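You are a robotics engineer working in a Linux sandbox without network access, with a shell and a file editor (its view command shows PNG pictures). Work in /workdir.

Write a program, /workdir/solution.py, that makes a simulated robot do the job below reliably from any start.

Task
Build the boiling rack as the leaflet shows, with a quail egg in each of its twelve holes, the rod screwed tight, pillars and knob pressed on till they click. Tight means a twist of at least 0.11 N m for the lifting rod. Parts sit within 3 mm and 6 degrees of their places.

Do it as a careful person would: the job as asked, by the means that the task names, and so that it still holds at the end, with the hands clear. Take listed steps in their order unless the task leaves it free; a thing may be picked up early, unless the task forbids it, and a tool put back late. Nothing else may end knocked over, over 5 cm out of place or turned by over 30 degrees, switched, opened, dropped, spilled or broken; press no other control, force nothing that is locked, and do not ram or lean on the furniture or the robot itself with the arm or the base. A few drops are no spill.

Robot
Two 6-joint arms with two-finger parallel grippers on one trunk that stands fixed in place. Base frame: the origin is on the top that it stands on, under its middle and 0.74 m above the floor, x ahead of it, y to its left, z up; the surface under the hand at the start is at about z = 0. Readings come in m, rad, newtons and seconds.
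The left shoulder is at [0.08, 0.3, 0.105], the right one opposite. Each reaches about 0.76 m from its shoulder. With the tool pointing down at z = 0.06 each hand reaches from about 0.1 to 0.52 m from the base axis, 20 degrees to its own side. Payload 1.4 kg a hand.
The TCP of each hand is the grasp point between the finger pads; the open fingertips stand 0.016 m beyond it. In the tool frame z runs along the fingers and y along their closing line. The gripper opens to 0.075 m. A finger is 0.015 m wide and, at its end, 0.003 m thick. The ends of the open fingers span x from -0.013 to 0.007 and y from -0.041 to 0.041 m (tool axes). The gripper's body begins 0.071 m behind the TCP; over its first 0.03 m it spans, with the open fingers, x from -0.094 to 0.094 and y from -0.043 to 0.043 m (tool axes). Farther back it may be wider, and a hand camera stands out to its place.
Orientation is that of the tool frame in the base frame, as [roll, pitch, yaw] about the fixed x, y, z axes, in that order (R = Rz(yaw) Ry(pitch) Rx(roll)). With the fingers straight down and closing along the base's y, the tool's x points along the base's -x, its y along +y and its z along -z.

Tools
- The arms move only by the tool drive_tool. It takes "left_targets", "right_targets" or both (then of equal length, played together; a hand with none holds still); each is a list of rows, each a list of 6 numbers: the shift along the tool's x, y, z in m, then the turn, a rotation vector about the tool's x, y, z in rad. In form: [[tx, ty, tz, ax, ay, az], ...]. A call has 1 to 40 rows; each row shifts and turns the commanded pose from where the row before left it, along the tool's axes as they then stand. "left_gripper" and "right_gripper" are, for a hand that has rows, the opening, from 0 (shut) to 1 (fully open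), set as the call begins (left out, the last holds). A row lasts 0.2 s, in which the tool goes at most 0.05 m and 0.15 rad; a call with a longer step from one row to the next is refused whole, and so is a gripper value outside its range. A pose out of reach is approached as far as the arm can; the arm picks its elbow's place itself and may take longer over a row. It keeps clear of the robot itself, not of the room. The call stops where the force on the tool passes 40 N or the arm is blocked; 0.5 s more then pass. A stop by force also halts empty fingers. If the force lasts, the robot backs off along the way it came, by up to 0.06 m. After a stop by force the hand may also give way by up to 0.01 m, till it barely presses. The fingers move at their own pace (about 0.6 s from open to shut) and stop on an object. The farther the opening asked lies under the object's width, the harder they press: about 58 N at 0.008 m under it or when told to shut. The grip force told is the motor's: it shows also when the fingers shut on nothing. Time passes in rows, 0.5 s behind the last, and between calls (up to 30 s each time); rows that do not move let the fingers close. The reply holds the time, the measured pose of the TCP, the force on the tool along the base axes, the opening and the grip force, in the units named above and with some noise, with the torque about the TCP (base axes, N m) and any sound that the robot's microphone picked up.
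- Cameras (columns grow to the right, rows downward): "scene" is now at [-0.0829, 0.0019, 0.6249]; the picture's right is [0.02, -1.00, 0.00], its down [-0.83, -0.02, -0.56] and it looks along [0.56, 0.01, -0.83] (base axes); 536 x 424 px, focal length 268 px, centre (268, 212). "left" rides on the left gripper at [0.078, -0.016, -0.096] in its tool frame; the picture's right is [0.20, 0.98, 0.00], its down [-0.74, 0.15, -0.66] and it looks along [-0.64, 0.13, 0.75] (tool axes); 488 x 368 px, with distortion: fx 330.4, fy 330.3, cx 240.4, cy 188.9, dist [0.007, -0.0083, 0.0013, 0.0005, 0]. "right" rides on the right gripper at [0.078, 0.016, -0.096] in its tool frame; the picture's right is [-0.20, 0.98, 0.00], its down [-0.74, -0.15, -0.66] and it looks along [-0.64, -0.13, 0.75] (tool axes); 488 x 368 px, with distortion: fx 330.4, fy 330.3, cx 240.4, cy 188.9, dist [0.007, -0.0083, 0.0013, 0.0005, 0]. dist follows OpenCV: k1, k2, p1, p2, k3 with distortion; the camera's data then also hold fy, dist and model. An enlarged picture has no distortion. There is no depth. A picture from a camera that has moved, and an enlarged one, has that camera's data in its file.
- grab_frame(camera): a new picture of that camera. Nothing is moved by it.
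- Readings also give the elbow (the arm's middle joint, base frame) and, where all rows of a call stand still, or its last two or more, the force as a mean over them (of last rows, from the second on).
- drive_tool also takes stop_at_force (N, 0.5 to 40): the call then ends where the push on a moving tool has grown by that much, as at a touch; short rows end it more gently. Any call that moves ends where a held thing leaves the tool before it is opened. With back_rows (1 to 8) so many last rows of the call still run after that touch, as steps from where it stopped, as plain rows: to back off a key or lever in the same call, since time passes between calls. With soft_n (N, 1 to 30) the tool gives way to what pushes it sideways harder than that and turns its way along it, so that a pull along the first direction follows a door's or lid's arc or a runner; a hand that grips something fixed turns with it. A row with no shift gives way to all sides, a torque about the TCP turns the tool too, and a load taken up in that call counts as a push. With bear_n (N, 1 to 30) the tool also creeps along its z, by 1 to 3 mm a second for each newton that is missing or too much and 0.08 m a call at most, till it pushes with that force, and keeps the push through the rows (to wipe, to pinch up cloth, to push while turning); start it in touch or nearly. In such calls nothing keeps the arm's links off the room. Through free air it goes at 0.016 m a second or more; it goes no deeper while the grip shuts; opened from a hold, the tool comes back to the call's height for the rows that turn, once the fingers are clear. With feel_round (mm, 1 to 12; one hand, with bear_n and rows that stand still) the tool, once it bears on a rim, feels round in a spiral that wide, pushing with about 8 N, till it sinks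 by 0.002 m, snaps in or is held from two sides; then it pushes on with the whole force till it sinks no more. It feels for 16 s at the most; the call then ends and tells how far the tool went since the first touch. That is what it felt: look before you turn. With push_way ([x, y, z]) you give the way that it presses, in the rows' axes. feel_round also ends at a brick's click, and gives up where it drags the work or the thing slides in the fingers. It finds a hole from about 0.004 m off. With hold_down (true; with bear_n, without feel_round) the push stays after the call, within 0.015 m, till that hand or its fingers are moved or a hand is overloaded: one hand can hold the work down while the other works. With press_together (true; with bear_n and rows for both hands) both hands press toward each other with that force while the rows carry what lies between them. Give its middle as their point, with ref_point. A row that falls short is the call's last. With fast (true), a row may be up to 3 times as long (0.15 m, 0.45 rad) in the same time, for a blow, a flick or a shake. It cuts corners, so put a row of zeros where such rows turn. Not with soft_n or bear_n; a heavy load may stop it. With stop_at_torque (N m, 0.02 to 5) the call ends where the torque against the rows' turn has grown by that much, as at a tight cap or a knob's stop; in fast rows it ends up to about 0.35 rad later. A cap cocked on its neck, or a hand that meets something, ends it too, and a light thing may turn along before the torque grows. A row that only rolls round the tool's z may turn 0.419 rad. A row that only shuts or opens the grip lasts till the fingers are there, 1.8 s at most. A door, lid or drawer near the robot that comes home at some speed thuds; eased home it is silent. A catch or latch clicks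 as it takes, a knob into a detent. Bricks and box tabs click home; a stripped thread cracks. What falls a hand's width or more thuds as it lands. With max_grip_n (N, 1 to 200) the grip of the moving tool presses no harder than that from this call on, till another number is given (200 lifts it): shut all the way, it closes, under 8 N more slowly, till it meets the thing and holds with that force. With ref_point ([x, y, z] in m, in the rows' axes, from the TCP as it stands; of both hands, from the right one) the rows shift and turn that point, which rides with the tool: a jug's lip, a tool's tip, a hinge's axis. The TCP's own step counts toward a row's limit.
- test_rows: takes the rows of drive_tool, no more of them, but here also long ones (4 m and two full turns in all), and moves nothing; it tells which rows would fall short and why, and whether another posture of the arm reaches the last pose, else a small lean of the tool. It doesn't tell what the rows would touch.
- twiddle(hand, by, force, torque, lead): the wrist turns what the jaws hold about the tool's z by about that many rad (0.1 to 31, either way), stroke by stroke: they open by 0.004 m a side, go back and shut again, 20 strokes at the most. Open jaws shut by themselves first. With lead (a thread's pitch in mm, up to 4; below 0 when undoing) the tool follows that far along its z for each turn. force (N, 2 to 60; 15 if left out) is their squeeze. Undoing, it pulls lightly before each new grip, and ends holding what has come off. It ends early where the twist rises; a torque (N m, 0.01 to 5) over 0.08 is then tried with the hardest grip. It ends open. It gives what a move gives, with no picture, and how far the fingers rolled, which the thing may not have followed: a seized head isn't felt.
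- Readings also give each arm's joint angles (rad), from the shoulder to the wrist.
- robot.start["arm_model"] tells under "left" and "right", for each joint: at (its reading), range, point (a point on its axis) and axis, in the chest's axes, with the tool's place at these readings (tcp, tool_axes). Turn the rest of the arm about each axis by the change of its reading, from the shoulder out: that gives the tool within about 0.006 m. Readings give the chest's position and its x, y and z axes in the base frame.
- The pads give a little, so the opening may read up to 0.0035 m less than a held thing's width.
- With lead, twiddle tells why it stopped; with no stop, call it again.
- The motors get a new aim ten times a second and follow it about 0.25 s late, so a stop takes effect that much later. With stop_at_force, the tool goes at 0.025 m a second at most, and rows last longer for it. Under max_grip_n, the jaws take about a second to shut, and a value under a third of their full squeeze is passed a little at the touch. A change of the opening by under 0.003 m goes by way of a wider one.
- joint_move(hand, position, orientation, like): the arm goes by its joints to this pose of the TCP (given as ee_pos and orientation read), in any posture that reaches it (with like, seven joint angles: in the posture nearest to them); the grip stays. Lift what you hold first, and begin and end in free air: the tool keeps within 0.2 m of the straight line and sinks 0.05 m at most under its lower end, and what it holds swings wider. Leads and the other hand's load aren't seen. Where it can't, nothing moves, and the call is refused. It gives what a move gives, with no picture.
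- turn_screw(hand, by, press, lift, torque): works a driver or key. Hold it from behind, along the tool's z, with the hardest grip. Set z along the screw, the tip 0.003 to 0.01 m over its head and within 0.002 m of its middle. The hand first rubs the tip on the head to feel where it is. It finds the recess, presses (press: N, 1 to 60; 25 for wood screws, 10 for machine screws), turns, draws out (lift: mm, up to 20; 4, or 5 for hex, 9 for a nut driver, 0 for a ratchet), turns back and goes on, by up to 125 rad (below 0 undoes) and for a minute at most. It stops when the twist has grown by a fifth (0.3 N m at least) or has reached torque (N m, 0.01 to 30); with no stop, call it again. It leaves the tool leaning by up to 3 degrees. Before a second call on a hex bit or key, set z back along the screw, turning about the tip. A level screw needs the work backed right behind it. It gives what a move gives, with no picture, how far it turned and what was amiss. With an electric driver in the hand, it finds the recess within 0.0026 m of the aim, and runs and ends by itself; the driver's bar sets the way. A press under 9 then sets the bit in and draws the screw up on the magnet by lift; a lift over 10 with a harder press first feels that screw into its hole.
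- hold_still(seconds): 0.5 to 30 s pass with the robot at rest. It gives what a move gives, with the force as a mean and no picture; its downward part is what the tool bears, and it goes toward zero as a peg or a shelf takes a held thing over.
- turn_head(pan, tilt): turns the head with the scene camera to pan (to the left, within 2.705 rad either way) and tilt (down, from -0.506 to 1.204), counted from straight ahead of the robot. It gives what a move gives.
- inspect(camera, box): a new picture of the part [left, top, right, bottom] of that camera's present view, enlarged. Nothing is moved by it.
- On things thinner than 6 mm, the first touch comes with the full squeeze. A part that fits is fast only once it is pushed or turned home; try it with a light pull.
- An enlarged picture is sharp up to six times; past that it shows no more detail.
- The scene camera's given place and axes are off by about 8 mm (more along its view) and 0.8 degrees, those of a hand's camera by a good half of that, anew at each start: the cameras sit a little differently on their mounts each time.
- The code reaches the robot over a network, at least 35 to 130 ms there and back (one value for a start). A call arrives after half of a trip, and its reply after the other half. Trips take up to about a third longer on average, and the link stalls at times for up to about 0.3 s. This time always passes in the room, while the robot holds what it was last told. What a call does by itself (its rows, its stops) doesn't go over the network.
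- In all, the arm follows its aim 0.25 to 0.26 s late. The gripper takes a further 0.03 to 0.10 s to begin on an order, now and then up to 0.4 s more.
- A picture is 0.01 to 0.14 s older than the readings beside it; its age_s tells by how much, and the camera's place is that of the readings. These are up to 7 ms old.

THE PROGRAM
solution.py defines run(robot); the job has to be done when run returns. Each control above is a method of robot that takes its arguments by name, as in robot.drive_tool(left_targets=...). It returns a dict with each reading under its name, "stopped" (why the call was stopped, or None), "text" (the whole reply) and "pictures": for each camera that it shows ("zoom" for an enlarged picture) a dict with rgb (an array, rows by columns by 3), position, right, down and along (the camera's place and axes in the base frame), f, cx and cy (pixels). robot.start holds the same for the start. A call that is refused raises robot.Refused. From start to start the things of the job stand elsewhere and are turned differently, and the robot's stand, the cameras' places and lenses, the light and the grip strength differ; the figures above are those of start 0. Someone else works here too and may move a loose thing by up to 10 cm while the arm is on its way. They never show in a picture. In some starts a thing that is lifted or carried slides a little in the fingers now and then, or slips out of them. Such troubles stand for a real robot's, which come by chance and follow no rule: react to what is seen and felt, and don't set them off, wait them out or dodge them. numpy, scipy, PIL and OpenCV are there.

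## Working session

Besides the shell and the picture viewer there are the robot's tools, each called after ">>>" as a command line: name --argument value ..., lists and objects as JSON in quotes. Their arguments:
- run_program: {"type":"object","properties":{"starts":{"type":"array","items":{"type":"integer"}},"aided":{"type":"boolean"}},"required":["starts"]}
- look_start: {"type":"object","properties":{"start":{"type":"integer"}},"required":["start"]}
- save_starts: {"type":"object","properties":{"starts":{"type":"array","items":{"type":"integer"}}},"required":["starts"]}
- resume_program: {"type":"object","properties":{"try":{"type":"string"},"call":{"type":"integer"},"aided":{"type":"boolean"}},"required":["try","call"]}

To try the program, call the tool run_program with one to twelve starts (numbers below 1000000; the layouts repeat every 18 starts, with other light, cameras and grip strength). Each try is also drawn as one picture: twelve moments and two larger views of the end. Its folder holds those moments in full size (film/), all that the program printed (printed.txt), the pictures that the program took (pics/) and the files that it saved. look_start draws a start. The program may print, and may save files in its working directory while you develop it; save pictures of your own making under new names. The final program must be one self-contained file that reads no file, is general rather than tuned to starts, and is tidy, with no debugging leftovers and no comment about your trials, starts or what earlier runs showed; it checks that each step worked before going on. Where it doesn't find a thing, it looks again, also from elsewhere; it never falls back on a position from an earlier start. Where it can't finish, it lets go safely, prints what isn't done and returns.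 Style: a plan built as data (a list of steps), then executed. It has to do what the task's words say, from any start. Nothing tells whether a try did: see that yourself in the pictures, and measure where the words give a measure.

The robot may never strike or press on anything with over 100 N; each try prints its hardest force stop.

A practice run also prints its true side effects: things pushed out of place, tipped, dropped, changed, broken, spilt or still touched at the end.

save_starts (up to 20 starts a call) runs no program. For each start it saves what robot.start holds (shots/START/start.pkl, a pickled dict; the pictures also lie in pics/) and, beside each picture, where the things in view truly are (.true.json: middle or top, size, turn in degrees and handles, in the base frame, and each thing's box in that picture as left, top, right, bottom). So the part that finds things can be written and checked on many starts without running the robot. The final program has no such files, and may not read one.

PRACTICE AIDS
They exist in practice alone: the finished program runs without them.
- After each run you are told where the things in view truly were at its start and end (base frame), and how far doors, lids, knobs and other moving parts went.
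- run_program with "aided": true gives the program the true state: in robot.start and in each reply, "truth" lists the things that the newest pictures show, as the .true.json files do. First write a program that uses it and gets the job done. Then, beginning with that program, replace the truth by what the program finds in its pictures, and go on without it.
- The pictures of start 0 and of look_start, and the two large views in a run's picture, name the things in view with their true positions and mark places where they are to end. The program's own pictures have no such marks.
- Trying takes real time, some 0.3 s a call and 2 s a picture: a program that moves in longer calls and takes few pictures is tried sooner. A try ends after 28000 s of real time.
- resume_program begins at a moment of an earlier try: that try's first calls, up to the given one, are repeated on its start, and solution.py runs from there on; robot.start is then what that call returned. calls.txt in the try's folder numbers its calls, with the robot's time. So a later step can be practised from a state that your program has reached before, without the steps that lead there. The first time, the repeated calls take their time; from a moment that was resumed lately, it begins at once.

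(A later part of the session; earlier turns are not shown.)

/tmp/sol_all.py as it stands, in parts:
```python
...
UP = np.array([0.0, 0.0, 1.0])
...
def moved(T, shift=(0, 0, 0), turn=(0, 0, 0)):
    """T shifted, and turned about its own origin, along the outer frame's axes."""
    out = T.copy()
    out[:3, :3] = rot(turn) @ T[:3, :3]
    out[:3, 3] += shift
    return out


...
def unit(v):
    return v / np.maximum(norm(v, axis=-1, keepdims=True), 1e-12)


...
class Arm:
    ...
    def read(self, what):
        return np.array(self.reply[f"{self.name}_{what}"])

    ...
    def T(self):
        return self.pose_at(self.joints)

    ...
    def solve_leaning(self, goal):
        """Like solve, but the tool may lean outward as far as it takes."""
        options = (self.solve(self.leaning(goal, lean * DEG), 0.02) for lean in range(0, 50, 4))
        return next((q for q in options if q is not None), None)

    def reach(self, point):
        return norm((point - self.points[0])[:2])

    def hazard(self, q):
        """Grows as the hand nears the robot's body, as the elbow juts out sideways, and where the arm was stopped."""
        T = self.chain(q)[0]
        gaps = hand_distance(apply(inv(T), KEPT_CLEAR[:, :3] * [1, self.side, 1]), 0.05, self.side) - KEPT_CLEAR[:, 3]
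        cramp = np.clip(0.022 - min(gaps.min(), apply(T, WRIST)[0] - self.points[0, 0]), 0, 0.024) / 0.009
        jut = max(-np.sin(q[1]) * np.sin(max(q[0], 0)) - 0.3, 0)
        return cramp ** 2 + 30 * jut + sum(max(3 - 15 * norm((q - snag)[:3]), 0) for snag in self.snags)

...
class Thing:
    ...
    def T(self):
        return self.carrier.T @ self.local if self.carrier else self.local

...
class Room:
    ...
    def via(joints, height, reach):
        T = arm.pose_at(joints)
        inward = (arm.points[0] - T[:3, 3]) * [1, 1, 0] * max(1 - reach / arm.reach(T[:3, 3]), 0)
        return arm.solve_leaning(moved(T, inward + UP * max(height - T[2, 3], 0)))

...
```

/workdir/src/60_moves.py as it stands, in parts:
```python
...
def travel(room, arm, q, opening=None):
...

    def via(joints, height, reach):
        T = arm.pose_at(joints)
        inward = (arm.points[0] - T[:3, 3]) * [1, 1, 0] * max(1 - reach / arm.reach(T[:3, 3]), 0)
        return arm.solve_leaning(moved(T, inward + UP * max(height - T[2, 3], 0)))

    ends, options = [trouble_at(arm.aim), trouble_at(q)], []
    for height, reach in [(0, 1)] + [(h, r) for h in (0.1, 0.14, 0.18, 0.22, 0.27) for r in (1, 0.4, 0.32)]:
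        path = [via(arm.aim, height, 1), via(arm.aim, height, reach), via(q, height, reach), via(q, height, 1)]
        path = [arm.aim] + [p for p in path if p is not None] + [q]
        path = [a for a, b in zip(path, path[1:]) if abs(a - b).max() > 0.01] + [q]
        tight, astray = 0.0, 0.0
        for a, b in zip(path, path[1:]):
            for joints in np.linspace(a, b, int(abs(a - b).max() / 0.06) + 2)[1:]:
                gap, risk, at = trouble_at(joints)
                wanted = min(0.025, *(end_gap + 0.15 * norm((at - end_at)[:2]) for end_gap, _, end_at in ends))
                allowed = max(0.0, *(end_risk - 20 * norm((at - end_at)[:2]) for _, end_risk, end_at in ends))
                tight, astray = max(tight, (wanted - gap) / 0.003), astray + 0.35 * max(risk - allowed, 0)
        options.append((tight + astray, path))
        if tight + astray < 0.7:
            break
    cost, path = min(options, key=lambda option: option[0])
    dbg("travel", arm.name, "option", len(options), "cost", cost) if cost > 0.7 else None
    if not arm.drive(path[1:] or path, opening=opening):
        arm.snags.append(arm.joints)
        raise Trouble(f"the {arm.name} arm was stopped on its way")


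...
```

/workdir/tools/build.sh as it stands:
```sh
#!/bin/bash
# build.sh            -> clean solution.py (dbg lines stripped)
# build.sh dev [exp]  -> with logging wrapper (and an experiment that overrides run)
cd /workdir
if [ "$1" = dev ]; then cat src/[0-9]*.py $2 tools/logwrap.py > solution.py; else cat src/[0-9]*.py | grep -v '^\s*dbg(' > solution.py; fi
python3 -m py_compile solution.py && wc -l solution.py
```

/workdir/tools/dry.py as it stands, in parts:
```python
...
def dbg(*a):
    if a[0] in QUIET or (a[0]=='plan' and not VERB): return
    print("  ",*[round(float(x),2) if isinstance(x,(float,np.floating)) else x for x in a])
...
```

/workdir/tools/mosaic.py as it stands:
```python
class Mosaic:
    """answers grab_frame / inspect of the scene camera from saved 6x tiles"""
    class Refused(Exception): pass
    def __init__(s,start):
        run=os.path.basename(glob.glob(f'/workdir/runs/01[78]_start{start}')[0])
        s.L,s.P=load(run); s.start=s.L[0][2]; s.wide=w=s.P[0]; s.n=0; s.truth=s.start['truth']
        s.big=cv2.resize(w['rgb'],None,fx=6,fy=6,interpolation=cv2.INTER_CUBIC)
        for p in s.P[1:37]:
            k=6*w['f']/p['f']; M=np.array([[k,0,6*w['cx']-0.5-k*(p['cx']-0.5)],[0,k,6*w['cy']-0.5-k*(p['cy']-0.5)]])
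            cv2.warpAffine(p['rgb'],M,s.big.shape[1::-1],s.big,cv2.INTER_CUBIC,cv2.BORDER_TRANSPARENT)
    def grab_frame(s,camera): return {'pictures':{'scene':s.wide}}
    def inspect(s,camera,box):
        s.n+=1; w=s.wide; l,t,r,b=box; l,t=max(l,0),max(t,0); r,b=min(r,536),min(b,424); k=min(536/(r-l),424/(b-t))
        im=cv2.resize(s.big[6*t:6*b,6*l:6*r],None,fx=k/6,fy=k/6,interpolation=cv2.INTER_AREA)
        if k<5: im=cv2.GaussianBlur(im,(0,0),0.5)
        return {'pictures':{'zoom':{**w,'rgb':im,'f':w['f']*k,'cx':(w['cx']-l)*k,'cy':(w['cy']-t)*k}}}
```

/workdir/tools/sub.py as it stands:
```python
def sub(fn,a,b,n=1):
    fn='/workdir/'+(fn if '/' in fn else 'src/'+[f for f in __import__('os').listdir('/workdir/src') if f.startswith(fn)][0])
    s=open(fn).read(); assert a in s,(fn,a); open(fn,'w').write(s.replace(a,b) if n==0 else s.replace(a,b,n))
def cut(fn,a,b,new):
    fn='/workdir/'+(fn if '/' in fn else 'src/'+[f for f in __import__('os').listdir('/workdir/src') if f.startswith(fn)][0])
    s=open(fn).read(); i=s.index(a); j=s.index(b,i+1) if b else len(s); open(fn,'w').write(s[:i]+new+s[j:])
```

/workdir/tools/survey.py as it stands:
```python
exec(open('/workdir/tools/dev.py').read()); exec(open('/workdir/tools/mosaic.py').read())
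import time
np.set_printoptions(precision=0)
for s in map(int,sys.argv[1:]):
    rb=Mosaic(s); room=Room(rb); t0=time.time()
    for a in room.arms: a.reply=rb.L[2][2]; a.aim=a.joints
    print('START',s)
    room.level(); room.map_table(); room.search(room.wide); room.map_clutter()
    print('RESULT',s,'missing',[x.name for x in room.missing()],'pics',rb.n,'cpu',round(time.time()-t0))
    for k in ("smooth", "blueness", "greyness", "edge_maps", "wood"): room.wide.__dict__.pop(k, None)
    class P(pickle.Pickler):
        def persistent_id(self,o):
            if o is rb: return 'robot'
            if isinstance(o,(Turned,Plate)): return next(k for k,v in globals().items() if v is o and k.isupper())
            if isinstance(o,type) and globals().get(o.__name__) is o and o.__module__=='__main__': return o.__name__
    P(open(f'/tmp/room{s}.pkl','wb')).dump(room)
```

```bash
cd /workdir; cat > /tmp/ed.py <<'E'
exec(open('/workdir/tools/sub.py').read())
sub('60','''        if tight + astray < 0.7:
''','''        dbg("OPT", height, reach, tight, astray, np.array([arm.hazard(p) for p in path]), np.array([ends[0][2], ends[1][2]]).ravel())
        if tight + astray < 0.7:
''')
E
cp src/60_moves.py /tmp/60.bak; python3 /tmp/ed.py; OMP_NUM_THREADS=1 python3 -u tools/dry.py 30 > /tmp/dA.txt; cp /tmp/60.bak src/60_moves.py; grep -B16 "cost 8.42" /tmp/dA.txt | tr -s ' ' | cut -c1-120
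```

```text
 OPT 0 1 9.9 0.0 [0.52 0. ] [0.14 0.16 0.06 0.41 0.02 0.12]
 OPT 0.1 1 9.56 0.26 [0.52 0.87 0. ] [0.14 0.16 0.06 0.41 0.02 0.12]
 OPT 0.1 0.4 8.17 0.26 [0.52 0.87 0. 0. ] [0.14 0.16 0.06 0.41 0.02 0.12]
 OPT 0.1 0.32 8.77 2.44 [0.52 0.87 0. 0. ] [0.14 0.16 0.06 0.41 0.02 0.12]
 OPT 0.14 1 7.99 5.05 [0.52 3.6 0. 0. ] [0.14 0.16 0.06 0.41 0.02 0.12]
 OPT 0.14 0.4 8.26 5.7 [0.52 3.6 0. 0. 0. ] [0.14 0.16 0.06 0.41 0.02 0.12]
 OPT 0.14 0.32 7.84 7.38 [0.52 3.6 0. 0. 0. ] [0.14 0.16 0.06 0.41 0.02 0.12]
 OPT 0.18 1 0.0 14.52 [0.52 6.56 0. 0. ] [0.14 0.16 0.06 0.41 0.02 0.12]
 OPT 0.18 0.4 4.67 16.66 [0.52 6.56 0. 0. 0. ] [0.14 0.16 0.06 0.41 0.02 0.12]
 OPT 0.18 0.32 0.71 21.01 [0.52 6.56 0. 0. 0. ] [0.14 0.16 0.06 0.41 0.02 0.12]
 OPT 0.22 1 0.0 26.72 [0.52 8.31 0. 0. ] [0.14 0.16 0.06 0.41 0.02 0.12]
 OPT 0.22 0.4 0.0 28.87 [0.52 8.31 0. 0. 0. ] [0.14 0.16 0.06 0.41 0.02 0.12]
 OPT 0.22 0.32 0.0 33.69 [0.52 8.31 0. 0. 0. ] [0.14 0.16 0.06 0.41 0.02 0.12]
 OPT 0.27 1 0.0 33.07 [0.52 8.27 0. 0. ] [0.14 0.16 0.06 0.41 0.02 0.12]
 OPT 0.27 0.4 0.0 33.55 [0.52 8.27 0. 0. 0. ] [0.14 0.16 0.06 0.41 0.02 0.12]
 OPT 0.27 0.32 0.0 39.01 [0.52 8.27 0. 0. 0. ] [0.14 0.16 0.06 0.41 0.02 0.12]
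 travel left option 16 cost 8.42
```

```bash
cd /workdir; cat > /tmp/ed.py <<'E'
exec(open('/workdir/tools/sub.py').read())
sub('60','''        inward = (arm.points[0] - T[:3, 3]) * [1, 1, 0] * max(1 - reach / arm.reach(T[:3, 3]), 0)
        return arm.solve_leaning(moved(T, inward + UP * max(height - T[2, 3], 0)))
''','''        spoke = (T[:3, 3] - arm.points[0]) * [1, 1, 0]
        least = min(norm(spoke) + 0.9 * (height - max(T[2, 3], 0.1)), 0.25)  # near the shoulder, the hand rises outward
        outward = unit(spoke) * np.clip(norm(spoke), least, reach) - spoke
        return arm.solve_leaning(moved(T, outward + UP * max(height - T[2, 3], 0)))
''')
sub('60','''        path = [via(arm.aim, height, 1), via(arm.aim, height, reach), via(q, height, reach), via(q, height, 1)]
''','''        stages = [(min(height, 0.1), 1), (height, 1), (height, reach)]
        path = [via(arm.aim, *stage) for stage in stages] + [via(q, *stage) for stage in stages[::-1]]
''')
sub('60','''        options.append((tight + astray, path))
        if tight + astray < 0.7:
''','''        options.append((max(tight, tight ** 2 / 2) + astray, path))
        dbg("OPT", tight) if tight > 3.5 and len(options) > 90 else None
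        if options[-1][0] < 0.7:
''')
sub('60','''        dbg("OPT", tight) if tight > 3.5 and len(options) > 90 else None
''','')
E
python3 /tmp/ed.py; tools/build.sh dev; export OMP_NUM_THREADS=1; (nohup python3 -u tools/dry.py 18 20 21 22 23 24 25 26 19 > /tmp/dA.txt 2>&1 &) ; (nohup python3 -u tools/dry.py 34 28 30 31 32 33 27 29 35 > /tmp/dB.txt 2>&1 &); sleep 570
```

```text
2023 solution.py
```

```bash
for i in $(seq 56); do pgrep -f dry.py >/dev/null || break; sleep 10; done; cat /tmp/dA.txt /tmp/dB.txt | tr '\n' ' ' | sed 's/START/\nS/g' | sed -E 's/ [a-z][LR]-?[0-9]+:[0-9]\.[0-9]//g; s/travel (left|right) option 16 cost/t/g; s/stroke [a-z]* \[[^]]*\]//' | tr -s ' ' | cut -c1-250
```

```text
S 18 t 2.32 t 0.74 t 1.32 cpu 80 
S 20 t 2.81 t 1.68 t 2.03 cpu 76 
S 21 t 0.94 cpu 53 
S 22 t 1.12 cpu 55 
S 23 t 3.3 TROUBLE set the rod through the hub no rod is in sight cpu 106 
S 24 t 0.99 cpu 41 
S 25 cpu 56 
S 26* t 4.46 t 3.92 t 0.88 t 2.44 t 0.94 t 0.86* cpu 183 
S 19* t 1.26 cpu 68 
S 34* t 1.34 t 1.72 cpu 74 
S 28 t 4.0 t 2.27 t 2.23 t 2.63 t 2.5 cpu 62 
S 30 t 2.05 t 1.44 cpu 73 
S 31 t 2.73 cpu 43 
S 32 t 4.27 t 2.86 cpu 61 
S 33 t 1.24 cpu 56 
S 27 t 2.25 t 0.9 cpu 60 
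S 29 cpu 125 
S 35 t 0.77 t 2.45 t 4.96 cpu 75 
```

>>> run_program --starts '[224,218,225,227,228,229,233,234,235,239,242,250]' --aided false

```text
start 224: the program ran to its end; ended at 1856 s after 1479 calls; force stops 0; side effects: none; picture: runs/029_start224/film.png
truly, at the start (base frame, m): egg rack base middle [0.216, 0.052, 0.016], turned 87.0 degrees; upper egg tier middle [0.439, 0.266, 0.01], turned 2.0 degrees; fresh quail egg middle [0.153, 0.287, 0.023], turned 161.0 degrees; fresh quail egg middle [0.194, 0.315, 0.023], turned 173.0 degrees; fresh quail egg middle [0.182, 0.245, 0.023], turned 84.0 degrees; fresh quail egg middle [0.223, 0.274, 0.023], turned -143.0 degrees; fresh quail egg middle [0.21, 0.204, 0.023], turned 40.0 degrees; fresh quail egg middle [0.251, 0.233, 0.023], turned -112.0 degrees; fresh quail egg middle [0.231, -0.104, 0.023], turned 9.0 degrees; fresh quail egg middle [0.28, -0.092, 0.023], turned 15.0 degrees; fresh quail egg middle [0.243, -0.152, 0.023], turned 18.0 degrees; fresh quail egg middle [0.292, -0.141, 0.023], turned 124.0 degrees; fresh quail egg middle [0.254, -0.201, 0.023], turned -127.0 degrees; fresh quail egg middle [0.303, -0.19, 0.023], turned 74.0 degrees; rack pillar middle [0.528, 0.154, 0.028], turned 71.0 degrees; rack pillar middle [0.522, -0.154, 0.028], turned 29.0 degrees
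truly, at the end (base frame, m): egg rack base middle [0.216, 0.051, 0.016], turned 77.0 degrees; upper egg tier middle [0.216, 0.052, 0.071], turned 77.0 degrees; fresh quail egg middle [0.181, 0.085, 0.073], turned -23.0 degrees; fresh quail egg middle [0.227, 0.099, 0.073], turned -83.0 degrees; fresh quail egg middle [0.262, 0.065, 0.024], turned -80.0 degrees; fresh quail egg middle [0.262, 0.065, 0.073], turned 146.0 degrees; fresh quail egg middle [0.206, 0.004, 0.024], turned 85.0 degrees; fresh quail egg middle [0.17, 0.037, 0.073], turned 63.0 degrees; fresh quail egg middle [0.251, 0.019, 0.073], turned -87.0 degrees; fresh quail egg middle [0.205, 0.005, 0.073], turned 143.0 degrees; rack pillar middle [0.263, 0.101, 0.043], turned 46.0 degrees; rack pillar middle [0.236, -0.014, 0.043], turned -176.0 degrees; lifting rod middle [0.216, 0.051, 0.078], turned -50.0 degrees; rack knob middle [0.168, -0.138, 0.013], turned -98.0 degrees; pot support arm middle [0.285, 0.459, 0.073], turned -90.0 degrees; pot support arm middle [0.34, 0.459, 0.073], turned -90.0 degrees

start 218: the program ran to its end; ended at 1141 s after 916 calls; force stops 0; side effects: none; picture: runs/029_start218/film.png
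truly, at the start (base frame, m): egg rack base middle [0.359, 0.04, 0.016], turned -83.0 degrees; upper egg tier middle [0.434, 0.254, 0.01], turned -76.0 degrees; fresh quail egg middle [0.233, 0.329, 0.023], turned 128.0 degrees; fresh quail egg middle [0.283, 0.33, 0.023], turned 140.0 degrees; fresh quail egg middle [0.234, 0.279, 0.023], turned 50.0 degrees; fresh quail egg middle [0.284, 0.279, 0.023], turned -176.0 degrees; fresh quail egg middle [0.235, 0.229, 0.023], turned 6.0 degrees; fresh quail egg middle [0.285, 0.229, 0.023], turned -146.0 degrees; fresh quail egg middle [0.157, -0.117, 0.023], turned 10.0 degrees; fresh quail egg middle [0.205, -0.105, 0.023], turned 16.0 degrees; fresh quail egg middle [0.169, -0.166, 0.023], turned 19.0 degrees; fresh quail egg middle [0.218, -0.153, 0.023], turned 125.0 degrees; fresh quail egg middle [0.182, -0.214, 0.023], turned -126.0 degrees; fresh quail egg middle [0.23, -0.202, 0.023], turned 75.0 degrees; rack pillar middle [0.221, 0.002, 0.028], turned -28.0 degrees; rack pillar middle [0.19, -0.047, 0.028], turned -133.0 degrees
truly, at the end (base frame, m): egg rack base middle [0.358, 0.04, 0.016], turned -90.0 degrees; upper egg tier middle [0.358, 0.041, 0.071], turned -90.0 degrees; fresh quail egg middle [0.357, 0.089, 0.073], turned -92.0 degrees; fresh quail egg middle [0.316, 0.065, 0.073], turned 55.0 degrees; fresh quail egg middle [0.316, 0.017, 0.073], turned 50.0 degrees; fresh quail egg middle [0.317, 0.064, 0.024], turned 21.0 degrees; fresh quail egg middle [0.358, 0.089, 0.024], turned -74.0 degrees; fresh quail egg middle [0.399, 0.017, 0.073], turned 5.0 degrees; fresh quail egg middle [0.399, 0.065, 0.073], turned 75.0 degrees; fresh quail egg middle [0.358, -0.007, 0.073], turned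 67.0 degrees; rack pillar middle [0.325, -0.019, 0.043], turned 180.0 degrees; rack pillar middle [0.324, 0.099, 0.043], turned 116.0 degrees; lifting rod middle [0.358, 0.04, 0.078], turned -57.0 degrees; rack knob middle [0.358, 0.04, 0.143], turned -33.0 degrees; pot support arm middle [0.285, 0.459, 0.073], turned -90.0 degrees; pot support arm middle [0.34, 0.459, 0.073], turned -90.0 degrees

start 225: the program ran to its end; ended at 1041 s after 738 calls; force stops 0; side effects: none; picture: runs/029_start225/film.png
truly, at the start (base frame, m): egg rack base middle [0.226, -0.072, 0.016], turned 150.0 degrees; upper egg tier middle [0.446, 0.139, 0.01], turned 101.0 degrees; fresh quail egg middle [0.194, 0.219, 0.023], turned 107.0 degrees; fresh quail egg middle [0.241, 0.202, 0.023], turned 119.0 degrees; fresh quail egg middle [0.177, 0.172, 0.023], turned 30.0 degrees; fresh quail egg middle [0.224, 0.155, 0.023], turned 163.0 degrees; fresh quail egg middle [0.16, 0.125, 0.023], turned -15.0 degrees; fresh quail egg middle [0.207, 0.108, 0.023], turned -166.0 degrees; fresh quail egg middle [0.25, -0.215, 0.023], turned -4.0 degrees; fresh quail egg middle [0.3, -0.215, 0.023], turned 2.0 degrees; fresh quail egg middle [0.25, -0.265, 0.023], turned 5.0 degrees; fresh quail egg middle [0.3, -0.265, 0.023], turned 111.0 degrees; fresh quail egg middle [0.25, -0.315, 0.023], turned -140.0 degrees; fresh quail egg middle [0.3, -0.315, 0.023], turned 61.0 degrees; rack pillar middle [0.508, -0.091, 0.028], turned 148.0 degrees; rack pillar middle [0.393, -0.05, 0.028], turned -41.0 degrees
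truly, at the end (base frame, m): egg rack base middle [0.224, -0.072, 0.016], turned 142.0 degrees; upper egg tier middle [0.224, -0.072, 0.071], turned 23.0 degrees; fresh quail egg middle [0.218, -0.12, 0.073], turned 107.0 degrees; fresh quail egg middle [0.18, -0.091, 0.073], turned 3.0 degrees; fresh quail egg middle [0.269, -0.054, 0.073], turned -142.0 degrees; fresh quail egg middle [0.23, -0.024, 0.073], turned -7.0 degrees; fresh quail egg middle [0.186, -0.043, 0.073], turned 33.0 degrees; fresh quail egg middle [0.263, -0.101, 0.073], turned 149.0 degrees; fresh quail egg middle [0.218, -0.12, 0.024], turned 75.0 degrees; rack pillar middle [0.183, -0.126, 0.043], turned -130.0 degrees; rack pillar middle [0.199, -0.009, 0.043], turned -32.0 degrees; lifting rod middle [0.224, -0.072, 0.078], turned -41.0 degrees; rack knob middle [0.224, -0.072, 0.143], turned 21.0 degrees; pot support arm middle [0.285, 0.359, 0.073], turned -90.0 degrees; pot support arm middle [0.34, 0.359, 0.073], turned -90.0 degrees; pot support arm middle [0.395, 0.359, 0.073], turned -90.0 degrees

start 227: the program ran to its end; ended at 1161 s after 815 calls; force stops 0; side effects: none; picture: runs/029_start227/film.png
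truly, at the start (base frame, m): egg rack base middle [0.384, -0.046, 0.016], turned -153.0 degrees; upper egg tier middle [0.452, 0.178, 0.01], turned -86.0 degrees; fresh quail egg middle [0.15, 0.157, 0.023], turned 105.0 degrees; fresh quail egg middle [0.197, 0.138, 0.023], turned 117.0 degrees; fresh quail egg middle [0.131, 0.111, 0.023], turned 27.0 degrees; fresh quail egg middle [0.178, 0.092, 0.023], turned 161.0 degrees; fresh quail egg middle [0.112, 0.064, 0.023], turned -17.0 degrees; fresh quail egg middle [0.159, 0.046, 0.023], turned -169.0 degrees; fresh quail egg middle [0.155, -0.107, 0.023], turned 11.0 degrees; fresh quail egg middle [0.203, -0.094, 0.023], turned 17.0 degrees; fresh quail egg middle [0.168, -0.155, 0.023], turned 20.0 degrees; fresh quail egg middle [0.216, -0.143, 0.023], turned 125.0 degrees; fresh quail egg middle [0.181, -0.204, 0.023], turned -125.0 degrees; fresh quail egg middle [0.229, -0.191, 0.023], turned 76.0 degrees; rack pillar middle [0.491, -0.219, 0.028], turned -40.0 degrees; rack pillar middle [0.522, -0.004, 0.028], turned -146.0 degrees
truly, at the end (base frame, m): egg rack base middle [0.381, -0.045, 0.016], turned -159.0 degrees; upper egg tier middle [0.381, -0.044, 0.071], turned -159.0 degrees; fresh quail egg middle [0.388, 0.003, 0.073], turned 133.0 degrees; fresh quail egg middle [0.344, -0.015, 0.024], turned -36.0 degrees; fresh quail egg middle [0.343, -0.014, 0.073], turned 11.0 degrees; fresh quail egg middle [0.374, -0.092, 0.024], turned 51.0 degrees; fresh quail egg middle [0.373, -0.092, 0.073], turned -63.0 degrees; fresh quail egg middle [0.425, -0.026, 0.073], turned -44.0 degrees; fresh quail egg middle [0.418, -0.074, 0.073], turned -38.0 degrees; fresh quail egg middle [0.336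, -0.062, 0.073], turned -67.0 degrees; fresh quail egg middle [0.336, -0.062, 0.024], turned -47.0 degrees; rack pillar middle [0.424, 0.008, 0.043], turned 41.0 degrees; rack pillar middle [0.314, -0.035, 0.043], turned 161.0 degrees; lifting rod middle [0.381, -0.045, 0.078], turned -39.0 degrees; rack knob middle [0.381, -0.045, 0.143], turned -101.0 degrees; pot support arm middle [0.285, 0.359, 0.073], turned -90.0 degrees

start 228: the program ran to its end; ended at 1067 s after 777 calls; force stops 0; side effects: none; picture: runs/029_start228/film.png
truly, at the start (base frame, m): egg rack base middle [0.376, 0.047, 0.016], turned -93.0 degrees; upper egg tier middle [0.443, 0.297, 0.01], turned -96.0 degrees; fresh quail egg middle [0.135, 0.161, 0.023], turned 163.0 degrees; fresh quail egg middle [0.175, 0.191, 0.023], turned 175.0 degrees; fresh quail egg middle [0.165, 0.121, 0.023], turned 86.0 degrees; fresh quail egg middle [0.205, 0.151, 0.023], turned -141.0 degrees; fresh quail egg middle [0.194, 0.081, 0.023], turned 42.0 degrees; fresh quail egg middle [0.235, 0.111, 0.023], turned -110.0 degrees; fresh quail egg middle [0.142, -0.107, 0.023], turned 13.0 degrees; fresh quail egg middle [0.19, -0.092, 0.023], turned 19.0 degrees; fresh quail egg middle [0.157, -0.155, 0.023], turned 22.0 degrees; fresh quail egg middle [0.205, -0.14, 0.023], turned 128.0 degrees; fresh quail egg middle [0.172, -0.203, 0.023], turned -123.0 degrees; fresh quail egg middle [0.219, -0.188, 0.023], turned 78.0 degrees; rack pillar middle [0.28, -0.109, 0.028], turned -89.0 degrees; rack pillar middle [0.237, -0.03, 0.028], turned 104.0 degrees
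truly, at the end (base frame, m): egg rack base middle [0.376, 0.047, 0.016], turned -95.0 degrees; upper egg tier middle [0.376, 0.048, 0.071], turned 145.0 degrees; fresh quail egg middle [0.332, 0.028, 0.073], turned 47.0 degrees; fresh quail egg middle [0.381, 0.095, 0.024], turned 124.0 degrees; fresh quail egg middle [0.415, 0.02, 0.073], turned -67.0 degrees; fresh quail egg middle [0.419, 0.068, 0.073], turned -60.0 degrees; fresh quail egg middle [0.381, 0.096, 0.073], turned -87.0 degrees; fresh quail egg middle [0.337, 0.075, 0.024], turned -79.0 degrees; fresh quail egg middle [0.337, 0.076, 0.073], turned 24.0 degrees; fresh quail egg middle [0.332, 0.027, 0.024], turned 44.0 degrees; fresh quail egg middle [0.371, 0.0, 0.073], turned 95.0 degrees; rack pillar middle [0.348, 0.109, 0.043], turned -64.0 degrees; rack pillar middle [0.444, 0.041, 0.043], turned 158.0 degrees; rack pillar middle [0.337, -0.008, 0.043], turned 44.0 degrees; lifting rod middle [0.376, 0.047, 0.078], turned -65.0 degrees; rack knob middle [0.376, 0.047, 0.143], turned -5.0 degrees

start 229: the program ran to its end; ended at 1084 s after 850 calls; force stops 0; side effects: none; picture: runs/029_start229/film.png
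truly, at the start (base frame, m): egg rack base middle [0.353, -0.061, 0.016], turned -91.0 degrees; upper egg tier middle [0.445, 0.189, 0.01], turned -79.0 degrees; fresh quail egg middle [0.129, 0.153, 0.023], turned 131.0 degrees; fresh quail egg middle [0.179, 0.157, 0.023], turned 143.0 degrees; fresh quail egg middle [0.133, 0.103, 0.023], turned 54.0 degrees; fresh quail egg middle [0.183, 0.107, 0.023], turned -173.0 degrees; fresh quail egg middle [0.137, 0.053, 0.023], turned 9.0 degrees; fresh quail egg middle [0.187, 0.057, 0.023], turned -142.0 degrees; fresh quail egg middle [0.252, -0.201, 0.023], turned -8.0 degrees; fresh quail egg middle [0.302, -0.204, 0.023], turned -2.0 degrees; fresh quail egg middle [0.249, -0.251, 0.023], turned 2.0 degrees; fresh quail egg middle [0.299, -0.254, 0.023], turned 107.0 degrees; fresh quail egg middle [0.246, -0.301, 0.023], turned -143.0 degrees; fresh quail egg middle [0.296, -0.304, 0.023], turned 58.0 degrees; rack pillar middle [0.325, 0.077, 0.028], turned 54.0 degrees; rack pillar middle [0.227, -0.003, 0.028], turned 67.0 degrees
truly, at the end (base frame, m): egg rack base middle [0.355, -0.064, 0.016], turned -101.0 degrees; upper egg tier middle [0.355, -0.063, 0.071], turned -100.0 degrees; fresh quail egg middle [0.364, -0.016, 0.073], turned 141.0 degrees; fresh quail egg middle [0.31, -0.079, 0.073], turned -58.0 degrees; fresh quail egg middle [0.364, -0.017, 0.024], turned 152.0 degrees; fresh quail egg middle [0.4, -0.048, 0.024], turned 148.0 degrees; fresh quail egg middle [0.4, -0.047, 0.073], turned -39.0 degrees; fresh quail egg middle [0.346, -0.111, 0.024], turned -62.0 degrees; fresh quail egg middle [0.318, -0.032, 0.073], turned -67.0 degrees; fresh quail egg middle [0.392, -0.094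, 0.073], turned 140.0 degrees; fresh quail egg middle [0.346, -0.11, 0.073], turned -38.0 degrees; rack pillar middle [0.311, -0.115, 0.043], turned 120.0 degrees; rack pillar middle [0.332, 0.0, 0.043], turned 42.0 degrees; lifting rod middle [0.355, -0.064, 0.078], turned -45.0 degrees; rack knob middle [0.355, -0.064, 0.143], turned 70.0 degrees; pot support arm middle [0.285, 0.359, 0.073], turned -90.0 degrees

start 233: the program ran to its end; ended at 1282 s after 1009 calls; force stops 0; side effects: none; picture: runs/029_start233/film.png
truly, at the start (base frame, m): egg rack base middle [0.339, -0.051, 0.016], turned -157.0 degrees; upper egg tier middle [0.425, 0.152, 0.01], turned -90.0 degrees; fresh quail egg middle [0.249, 0.21, 0.023], turned 109.0 degrees; fresh quail egg middle [0.297, 0.195, 0.023], turned 121.0 degrees; fresh quail egg middle [0.234, 0.162, 0.023], turned 31.0 degrees; fresh quail egg middle [0.281, 0.147, 0.023], turned 165.0 degrees; fresh quail egg middle [0.218, 0.115, 0.023], turned -13.0 degrees; fresh quail egg middle [0.266, 0.1, 0.023], turned -164.0 degrees; fresh quail egg middle [0.255, -0.216, 0.023], turned -5.0 degrees; fresh quail egg middle [0.305, -0.217, 0.023], turned 1.0 degrees; fresh quail egg middle [0.255, -0.266, 0.023], turned 5.0 degrees; fresh quail egg middle [0.305, -0.267, 0.023], turned 110.0 degrees; fresh quail egg middle [0.255, -0.316, 0.023], turned -140.0 degrees; fresh quail egg middle [0.304, -0.317, 0.023], turned 61.0 degrees; rack pillar middle [0.359, -0.414, 0.028], turned -74.0 degrees; rack pillar middle [0.359, -0.292, 0.028], turned 63.0 degrees
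truly, at the end (base frame, m): egg rack base middle [0.333, -0.06, 0.016], turned -171.0 degrees; upper egg tier middle [0.333, -0.059, 0.071], turned -171.0 degrees; fresh quail egg middle [0.316, -0.104, 0.073], turned 10.0 degrees; fresh quail egg middle [0.286, -0.067, 0.073], turned -3.0 degrees; fresh quail egg middle [0.364, -0.097, 0.073], turned -112.0 degrees; fresh quail egg middle [0.316, -0.105, 0.024], turned 69.0 degrees; fresh quail egg middle [0.303, -0.022, 0.073], turned 96.0 degrees; fresh quail egg middle [0.381, -0.052, 0.073], turned -56.0 degrees; fresh quail egg middle [0.351, -0.015, 0.073], turned 103.0 degrees; rack pillar middle [0.27, -0.035, 0.043], turned -20.0 degrees; rack pillar middle [0.343, -0.127, 0.043], turned 57.0 degrees; lifting rod middle [0.333, -0.06, 0.078], turned -24.0 degrees; rack knob middle [0.333, -0.06, 0.143], turned -36.0 degrees; pot support arm middle [0.285, 0.359, 0.073], turned -90.0 degrees; pot support arm middle [0.34, 0.359, 0.073], turned -90.0 degrees; pot support arm middle [0.395, 0.359, 0.073], turned -90.0 degrees

start 234: the program ran to its end; ended at 1147 s after 820 calls; force stops 0; side effects: none; picture: runs/029_start234/film.png
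truly, at the start (base frame, m): egg rack base middle [0.277, 0.055, 0.016], turned -95.0 degrees; upper egg tier middle [0.396, 0.265, 0.01], turned 102.0 degrees; fresh quail egg middle [0.164, 0.29, 0.023], turned 133.0 degrees; fresh quail egg middle [0.213, 0.296, 0.023], turned 145.0 degrees; fresh quail egg middle [0.169, 0.24, 0.023], turned 56.0 degrees; fresh quail egg middle [0.219, 0.246, 0.023], turned -171.0 degrees; fresh quail egg middle [0.175, 0.191, 0.023], turned 12.0 degrees; fresh quail egg middle [0.225, 0.196, 0.023], turned -140.0 degrees; fresh quail egg middle [0.138, -0.108, 0.023], turned 4.0 degrees; fresh quail egg middle [0.187, -0.101, 0.023], turned 10.0 degrees; fresh quail egg middle [0.145, -0.157, 0.023], turned 13.0 degrees; fresh quail egg middle [0.194, -0.15, 0.023], turned 119.0 degrees; fresh quail egg middle [0.152, -0.207, 0.023], turned -132.0 degrees; fresh quail egg middle [0.201, -0.2, 0.023], turned 69.0 degrees; rack pillar middle [0.478, 0.031, 0.028], turned 116.0 degrees; rack pillar middle [0.443, -0.104, 0.036], turned -7.0 degrees
truly, at the end (base frame, m): egg rack base middle [0.275, 0.055, 0.016], turned -102.0 degrees; upper egg tier middle [0.276, 0.055, 0.071], turned 18.0 degrees; fresh quail egg middle [0.24, 0.088, 0.073], turned -75.0 degrees; fresh quail egg middle [0.286, 0.102, 0.073], turned -172.0 degrees; fresh quail egg middle [0.23, 0.041, 0.073], turned -79.0 degrees; fresh quail egg middle [0.311, 0.023, 0.024], turned -66.0 degrees; fresh quail egg middle [0.23, 0.04, 0.024], turned 70.0 degrees; fresh quail egg middle [0.311, 0.023, 0.073], turned 113.0 degrees; fresh quail egg middle [0.265, 0.008, 0.073], turned 136.0 degrees; rack pillar middle [0.255, 0.119, 0.043], turned 60.0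 degrees; rack pillar middle [0.23, 0.004, 0.043], turned -80.0 degrees; lifting rod middle [0.275, 0.055, 0.078], turned -44.0 degrees; rack knob middle [0.275, 0.055, 0.143], turned 157.0 degrees; pot support arm middle [0.235, 0.459, 0.073], turned -90.0 degrees; pot support arm middle [0.29, 0.459, 0.073], turned -90.0 degrees; pot support arm middle [0.345, 0.459, 0.073], turned -90.0 degrees

start 235: the program ran to its end; ended at 1376 s after 995 calls; force stops 0; side effects: none; picture: runs/029_start235/film.png
truly, at the start (base frame, m): egg rack base middle [0.355, -0.04, 0.016], turned -89.0 degrees; upper egg tier middle [0.433, 0.179, 0.01], turned -172.0 degrees; fresh quail egg middle [0.165, 0.205, 0.023], turned 149.0 degrees; fresh quail egg middle [0.211, 0.223, 0.023], turned 161.0 degrees; fresh quail egg middle [0.184, 0.158, 0.023], turned 71.0 degrees; fresh quail egg middle [0.23, 0.177, 0.023], turned -155.0 degrees; fresh quail egg middle [0.202, 0.112, 0.023], turned 27.0 degrees; fresh quail egg middle [0.249, 0.131, 0.023], turned -124.0 degrees; fresh quail egg middle [0.211, -0.211, 0.023], turned 6.0 degrees; fresh quail egg middle [0.26, -0.203, 0.023], turned 12.0 degrees; fresh quail egg middle [0.219, -0.261, 0.023], turned 15.0 degrees; fresh quail egg middle [0.268, -0.252, 0.023], turned 120.0 degrees; fresh quail egg middle [0.228, -0.31, 0.023], turned -130.0 degrees; fresh quail egg middle [0.277, -0.302, 0.023], turned 71.0 degrees; rack pillar middle [0.19, -0.015, 0.028], turned -57.0 degrees; rack pillar middle [0.452, -0.121, 0.007], turned -180.0 degrees
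truly, at the end (base frame, m): egg rack base middle [0.414, 0.025, 0.016], turned -55.0 degrees; upper egg tier middle [0.414, 0.025, 0.071], turned -175.0 degrees; fresh quail egg middle [0.434, 0.069, 0.073], turned -12.0 degrees; fresh quail egg middle [0.386, 0.065, 0.073], turned -92.0 degrees; fresh quail egg middle [0.462, 0.03, 0.073], turned 173.0 degrees; fresh quail egg middle [0.441, -0.014, 0.073], turned -16.0 degrees; fresh quail egg middle [0.393, -0.018, 0.073], turned -49.0 degrees; fresh quail egg middle [0.366, 0.022, 0.073], turned -49.0 degrees; rack pillar middle [0.469, 0.064, 0.043], turned -24.0 degrees; rack pillar middle [0.352, 0.054, 0.043], turned -177.0 degrees; lifting rod middle [0.414, 0.025, 0.078], turned -70.0 degrees; rack knob middle [0.414, 0.025, 0.143], turned 135.0 degrees; pot support arm middle [0.285, 0.359, 0.073], turned -90.0 degrees; pot support arm middle [0.34, 0.359, 0.073], turned -90.0 degrees; pot support arm middle [0.395, 0.359, 0.073], turned -90.0 degrees; arm holder middle [0.34, 0.355, 0.026], turned -90.0 degrees

start 239: the program ran to its end; ended at 1075 s after 795 calls; force stops 0; side effects: none; picture: runs/029_start239/film.png
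truly, at the start (base frame, m): egg rack base middle [0.345, -0.244, 0.016], turned -94.0 degrees; upper egg tier middle [0.433, -0.02, 0.01], turned -89.0 degrees; fresh quail egg middle [0.147, -0.037, 0.023], turned 94.0 degrees; fresh quail egg middle [0.189, -0.064, 0.023], turned 106.0 degrees; fresh quail egg middle [0.12, -0.079, 0.023], turned 17.0 degrees; fresh quail egg middle [0.162, -0.106, 0.023], turned 150.0 degrees; fresh quail egg middle [0.093, -0.121, 0.023], turned -27.0 degrees; fresh quail egg middle [0.136, -0.148, 0.023], turned -179.0 degrees; fresh quail egg middle [0.158, -0.421, 0.023], turned 6.0 degrees; fresh quail egg middle [0.207, -0.412, 0.023], turned 12.0 degrees; fresh quail egg middle [0.167, -0.47, 0.023], turned 16.0 degrees; fresh quail egg middle [0.216, -0.461, 0.023], turned 121.0 degrees; fresh quail egg middle [0.176, -0.519, 0.023], turned -130.0 degrees; fresh quail egg middle [0.225, -0.51, 0.023], turned 71.0 degrees; rack pillar middle [0.444, -0.533, 0.036], turned 77.0 degrees; rack pillar middle [0.299, -0.385, 0.028], turned 45.0 degrees
truly, at the end (base frame, m): egg rack base middle [0.344, -0.244, 0.016], turned -97.0 degrees; upper egg tier middle [0.344, -0.244, 0.071], turned -96.0 degrees; fresh quail egg middle [0.306, -0.215, 0.073], turned 115.0 degrees; fresh quail egg middle [0.339, -0.292, 0.073], turned -6.0 degrees; fresh quail egg middle [0.388, -0.225, 0.073], turned 7.0 degrees; fresh quail egg middle [0.383, -0.272, 0.073], turned -17.0 degrees; fresh quail egg middle [0.3, -0.262, 0.073], turned -52.0 degrees; fresh quail egg middle [0.35, -0.196, 0.073], turned -159.0 degrees; rack pillar middle [0.412, -0.252, 0.043], turned 68.0 degrees; rack pillar middle [0.317, -0.182, 0.043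], turned -75.0 degrees; lifting rod middle [0.344, -0.244, 0.078], turned -49.0 degrees; rack knob middle [0.344, -0.244, 0.143], turned 144.0 degrees; small gas cylinder middle [0.341, 0.33, 0.089], turned -90.0 degrees; pot support arm middle [0.285, 0.159, 0.073], turned -90.0 degrees; pot support arm middle [0.34, 0.159, 0.073], turned -90.0 degrees; pulp egg holder middle [0.191, -0.465, 0.007], turned -80.0 degrees

start 242: the program ran to its end; ended at 1219 s after 782 calls; force stops 0; side effects: none; picture: runs/029_start242/film.png
truly, at the start (base frame, m): egg rack base middle [0.216, 0.052, 0.016], turned 87.0 degrees; upper egg tier middle [0.439, 0.266, 0.01], turned 2.0 degrees; fresh quail egg middle [0.153, 0.287, 0.023], turned 161.0 degrees; fresh quail egg middle [0.194, 0.315, 0.023], turned 173.0 degrees; fresh quail egg middle [0.182, 0.245, 0.023], turned 84.0 degrees; fresh quail egg middle [0.223, 0.274, 0.023], turned -143.0 degrees; fresh quail egg middle [0.21, 0.204, 0.023], turned 40.0 degrees; fresh quail egg middle [0.251, 0.233, 0.023], turned -112.0 degrees; fresh quail egg middle [0.231, -0.104, 0.023], turned 9.0 degrees; fresh quail egg middle [0.28, -0.092, 0.023], turned 15.0 degrees; fresh quail egg middle [0.243, -0.152, 0.023], turned 18.0 degrees; fresh quail egg middle [0.292, -0.141, 0.023], turned 124.0 degrees; fresh quail egg middle [0.254, -0.201, 0.023], turned -127.0 degrees; fresh quail egg middle [0.303, -0.19, 0.023], turned 74.0 degrees; rack pillar middle [0.528, 0.154, 0.028], turned 71.0 degrees; rack pillar middle [0.522, -0.154, 0.028], turned 29.0 degrees
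truly, at the end (base frame, m): egg rack base middle [0.215, 0.05, 0.016], turned 79.0 degrees; upper egg tier middle [0.215, 0.051, 0.071], turned 79.0 degrees; fresh quail egg middle [0.179, 0.082, 0.073], turned -66.0 degrees; fresh quail egg middle [0.224, 0.098, 0.073], turned 140.0 degrees; fresh quail egg middle [0.17, 0.035, 0.073], turned -80.0 degrees; fresh quail egg middle [0.261, 0.067, 0.073], turned 156.0 degrees; fresh quail egg middle [0.26, 0.067, 0.024], turned -12.0 degrees; fresh quail egg middle [0.206, 0.003, 0.024], turned 8.0 degrees; fresh quail egg middle [0.252, 0.02, 0.073], turned -132.0 degrees; fresh quail egg middle [0.206, 0.004, 0.073], turned -171.0 degrees; fresh quail egg middle [0.252, 0.019, 0.024], turned -103.0 degrees; rack pillar middle [0.259, 0.102, 0.043], turned -28.0 degrees; rack pillar middle [0.148, 0.063, 0.043], turned -85.0 degrees; rack pillar middle [0.238, -0.014, 0.043], turned 83.0 degrees; lifting rod middle [0.215, 0.05, 0.078], turned -47.0 degrees; rack knob middle [0.215, 0.05, 0.143], turned -116.0 degrees

start 250: the program ran to its end; ended at 1152 s after 786 calls; force stops 0; side effects: none; picture: runs/029_start250/film.png
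truly, at the start (base frame, m): egg rack base middle [0.17, 0.012, 0.016], turned -90.0 degrees; upper egg tier middle [0.434, 0.306, 0.01], turned -96.0 degrees; fresh quail egg middle [0.248, 0.265, 0.023], turned 113.0 degrees; fresh quail egg middle [0.296, 0.253, 0.023], turned 125.0 degrees; fresh quail egg middle [0.236, 0.216, 0.023], turned 35.0 degrees; fresh quail egg middle [0.284, 0.204, 0.023], turned 169.0 degrees; fresh quail egg middle [0.224, 0.168, 0.023], turned -9.0 degrees; fresh quail egg middle [0.272, 0.156, 0.023], turned -160.0 degrees; fresh quail egg middle [0.303, -0.163, 0.023], turned -2.0 degrees; fresh quail egg middle [0.353, -0.161, 0.023], turned 4.0 degrees; fresh quail egg middle [0.304, -0.213, 0.023], turned 7.0 degrees; fresh quail egg middle [0.355, -0.211, 0.023], turned 112.0 degrees; fresh quail egg middle [0.306, -0.263, 0.023], turned -138.0 degrees; fresh quail egg middle [0.356, -0.261, 0.023], turned 63.0 degrees; rack pillar middle [0.191, -0.107, 0.028], turned 55.0 degrees; rack pillar middle [0.373, -0.017, 0.028], turned 24.0 degrees
truly, at the end (base frame, m): egg rack base middle [0.169, 0.012, 0.016], turned -90.0 degrees; upper egg tier middle [0.169, 0.012, 0.071], turned 150.0 degrees; fresh quail egg middle [0.17, 0.06, 0.024], turned 6.0 degrees; fresh quail egg middle [0.127, 0.036, 0.073], turned -66.0 degrees; fresh quail egg middle [0.211, 0.036, 0.024], turned -60.0 degrees; fresh quail egg middle [0.169, 0.06, 0.073], turned -104.0 degrees; fresh quail egg middle [0.128, 0.037, 0.024], turned 25.0 degrees; fresh quail egg middle [0.21, 0.036, 0.073], turned -75.0 degrees; fresh quail egg middle [0.21, -0.012, 0.073], turned -43.0 degrees; fresh quail egg middle [0.127, -0.012, 0.073], turned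 -31.0 degrees; fresh quail egg middle [0.169, -0.036, 0.073], turned 95.0 degrees; rack pillar middle [0.237, 0.012, 0.043], turned 55.0 degrees; rack pillar middle [0.136, 0.072, 0.043], turned -128.0 degrees; lifting rod middle [0.169, 0.012, 0.078], turned -30.0 degrees; rack knob middle [0.169, 0.012, 0.143], turned -167.0 degrees; pot support arm middle [0.285, 0.459, 0.073], turned -90.0 degrees
```

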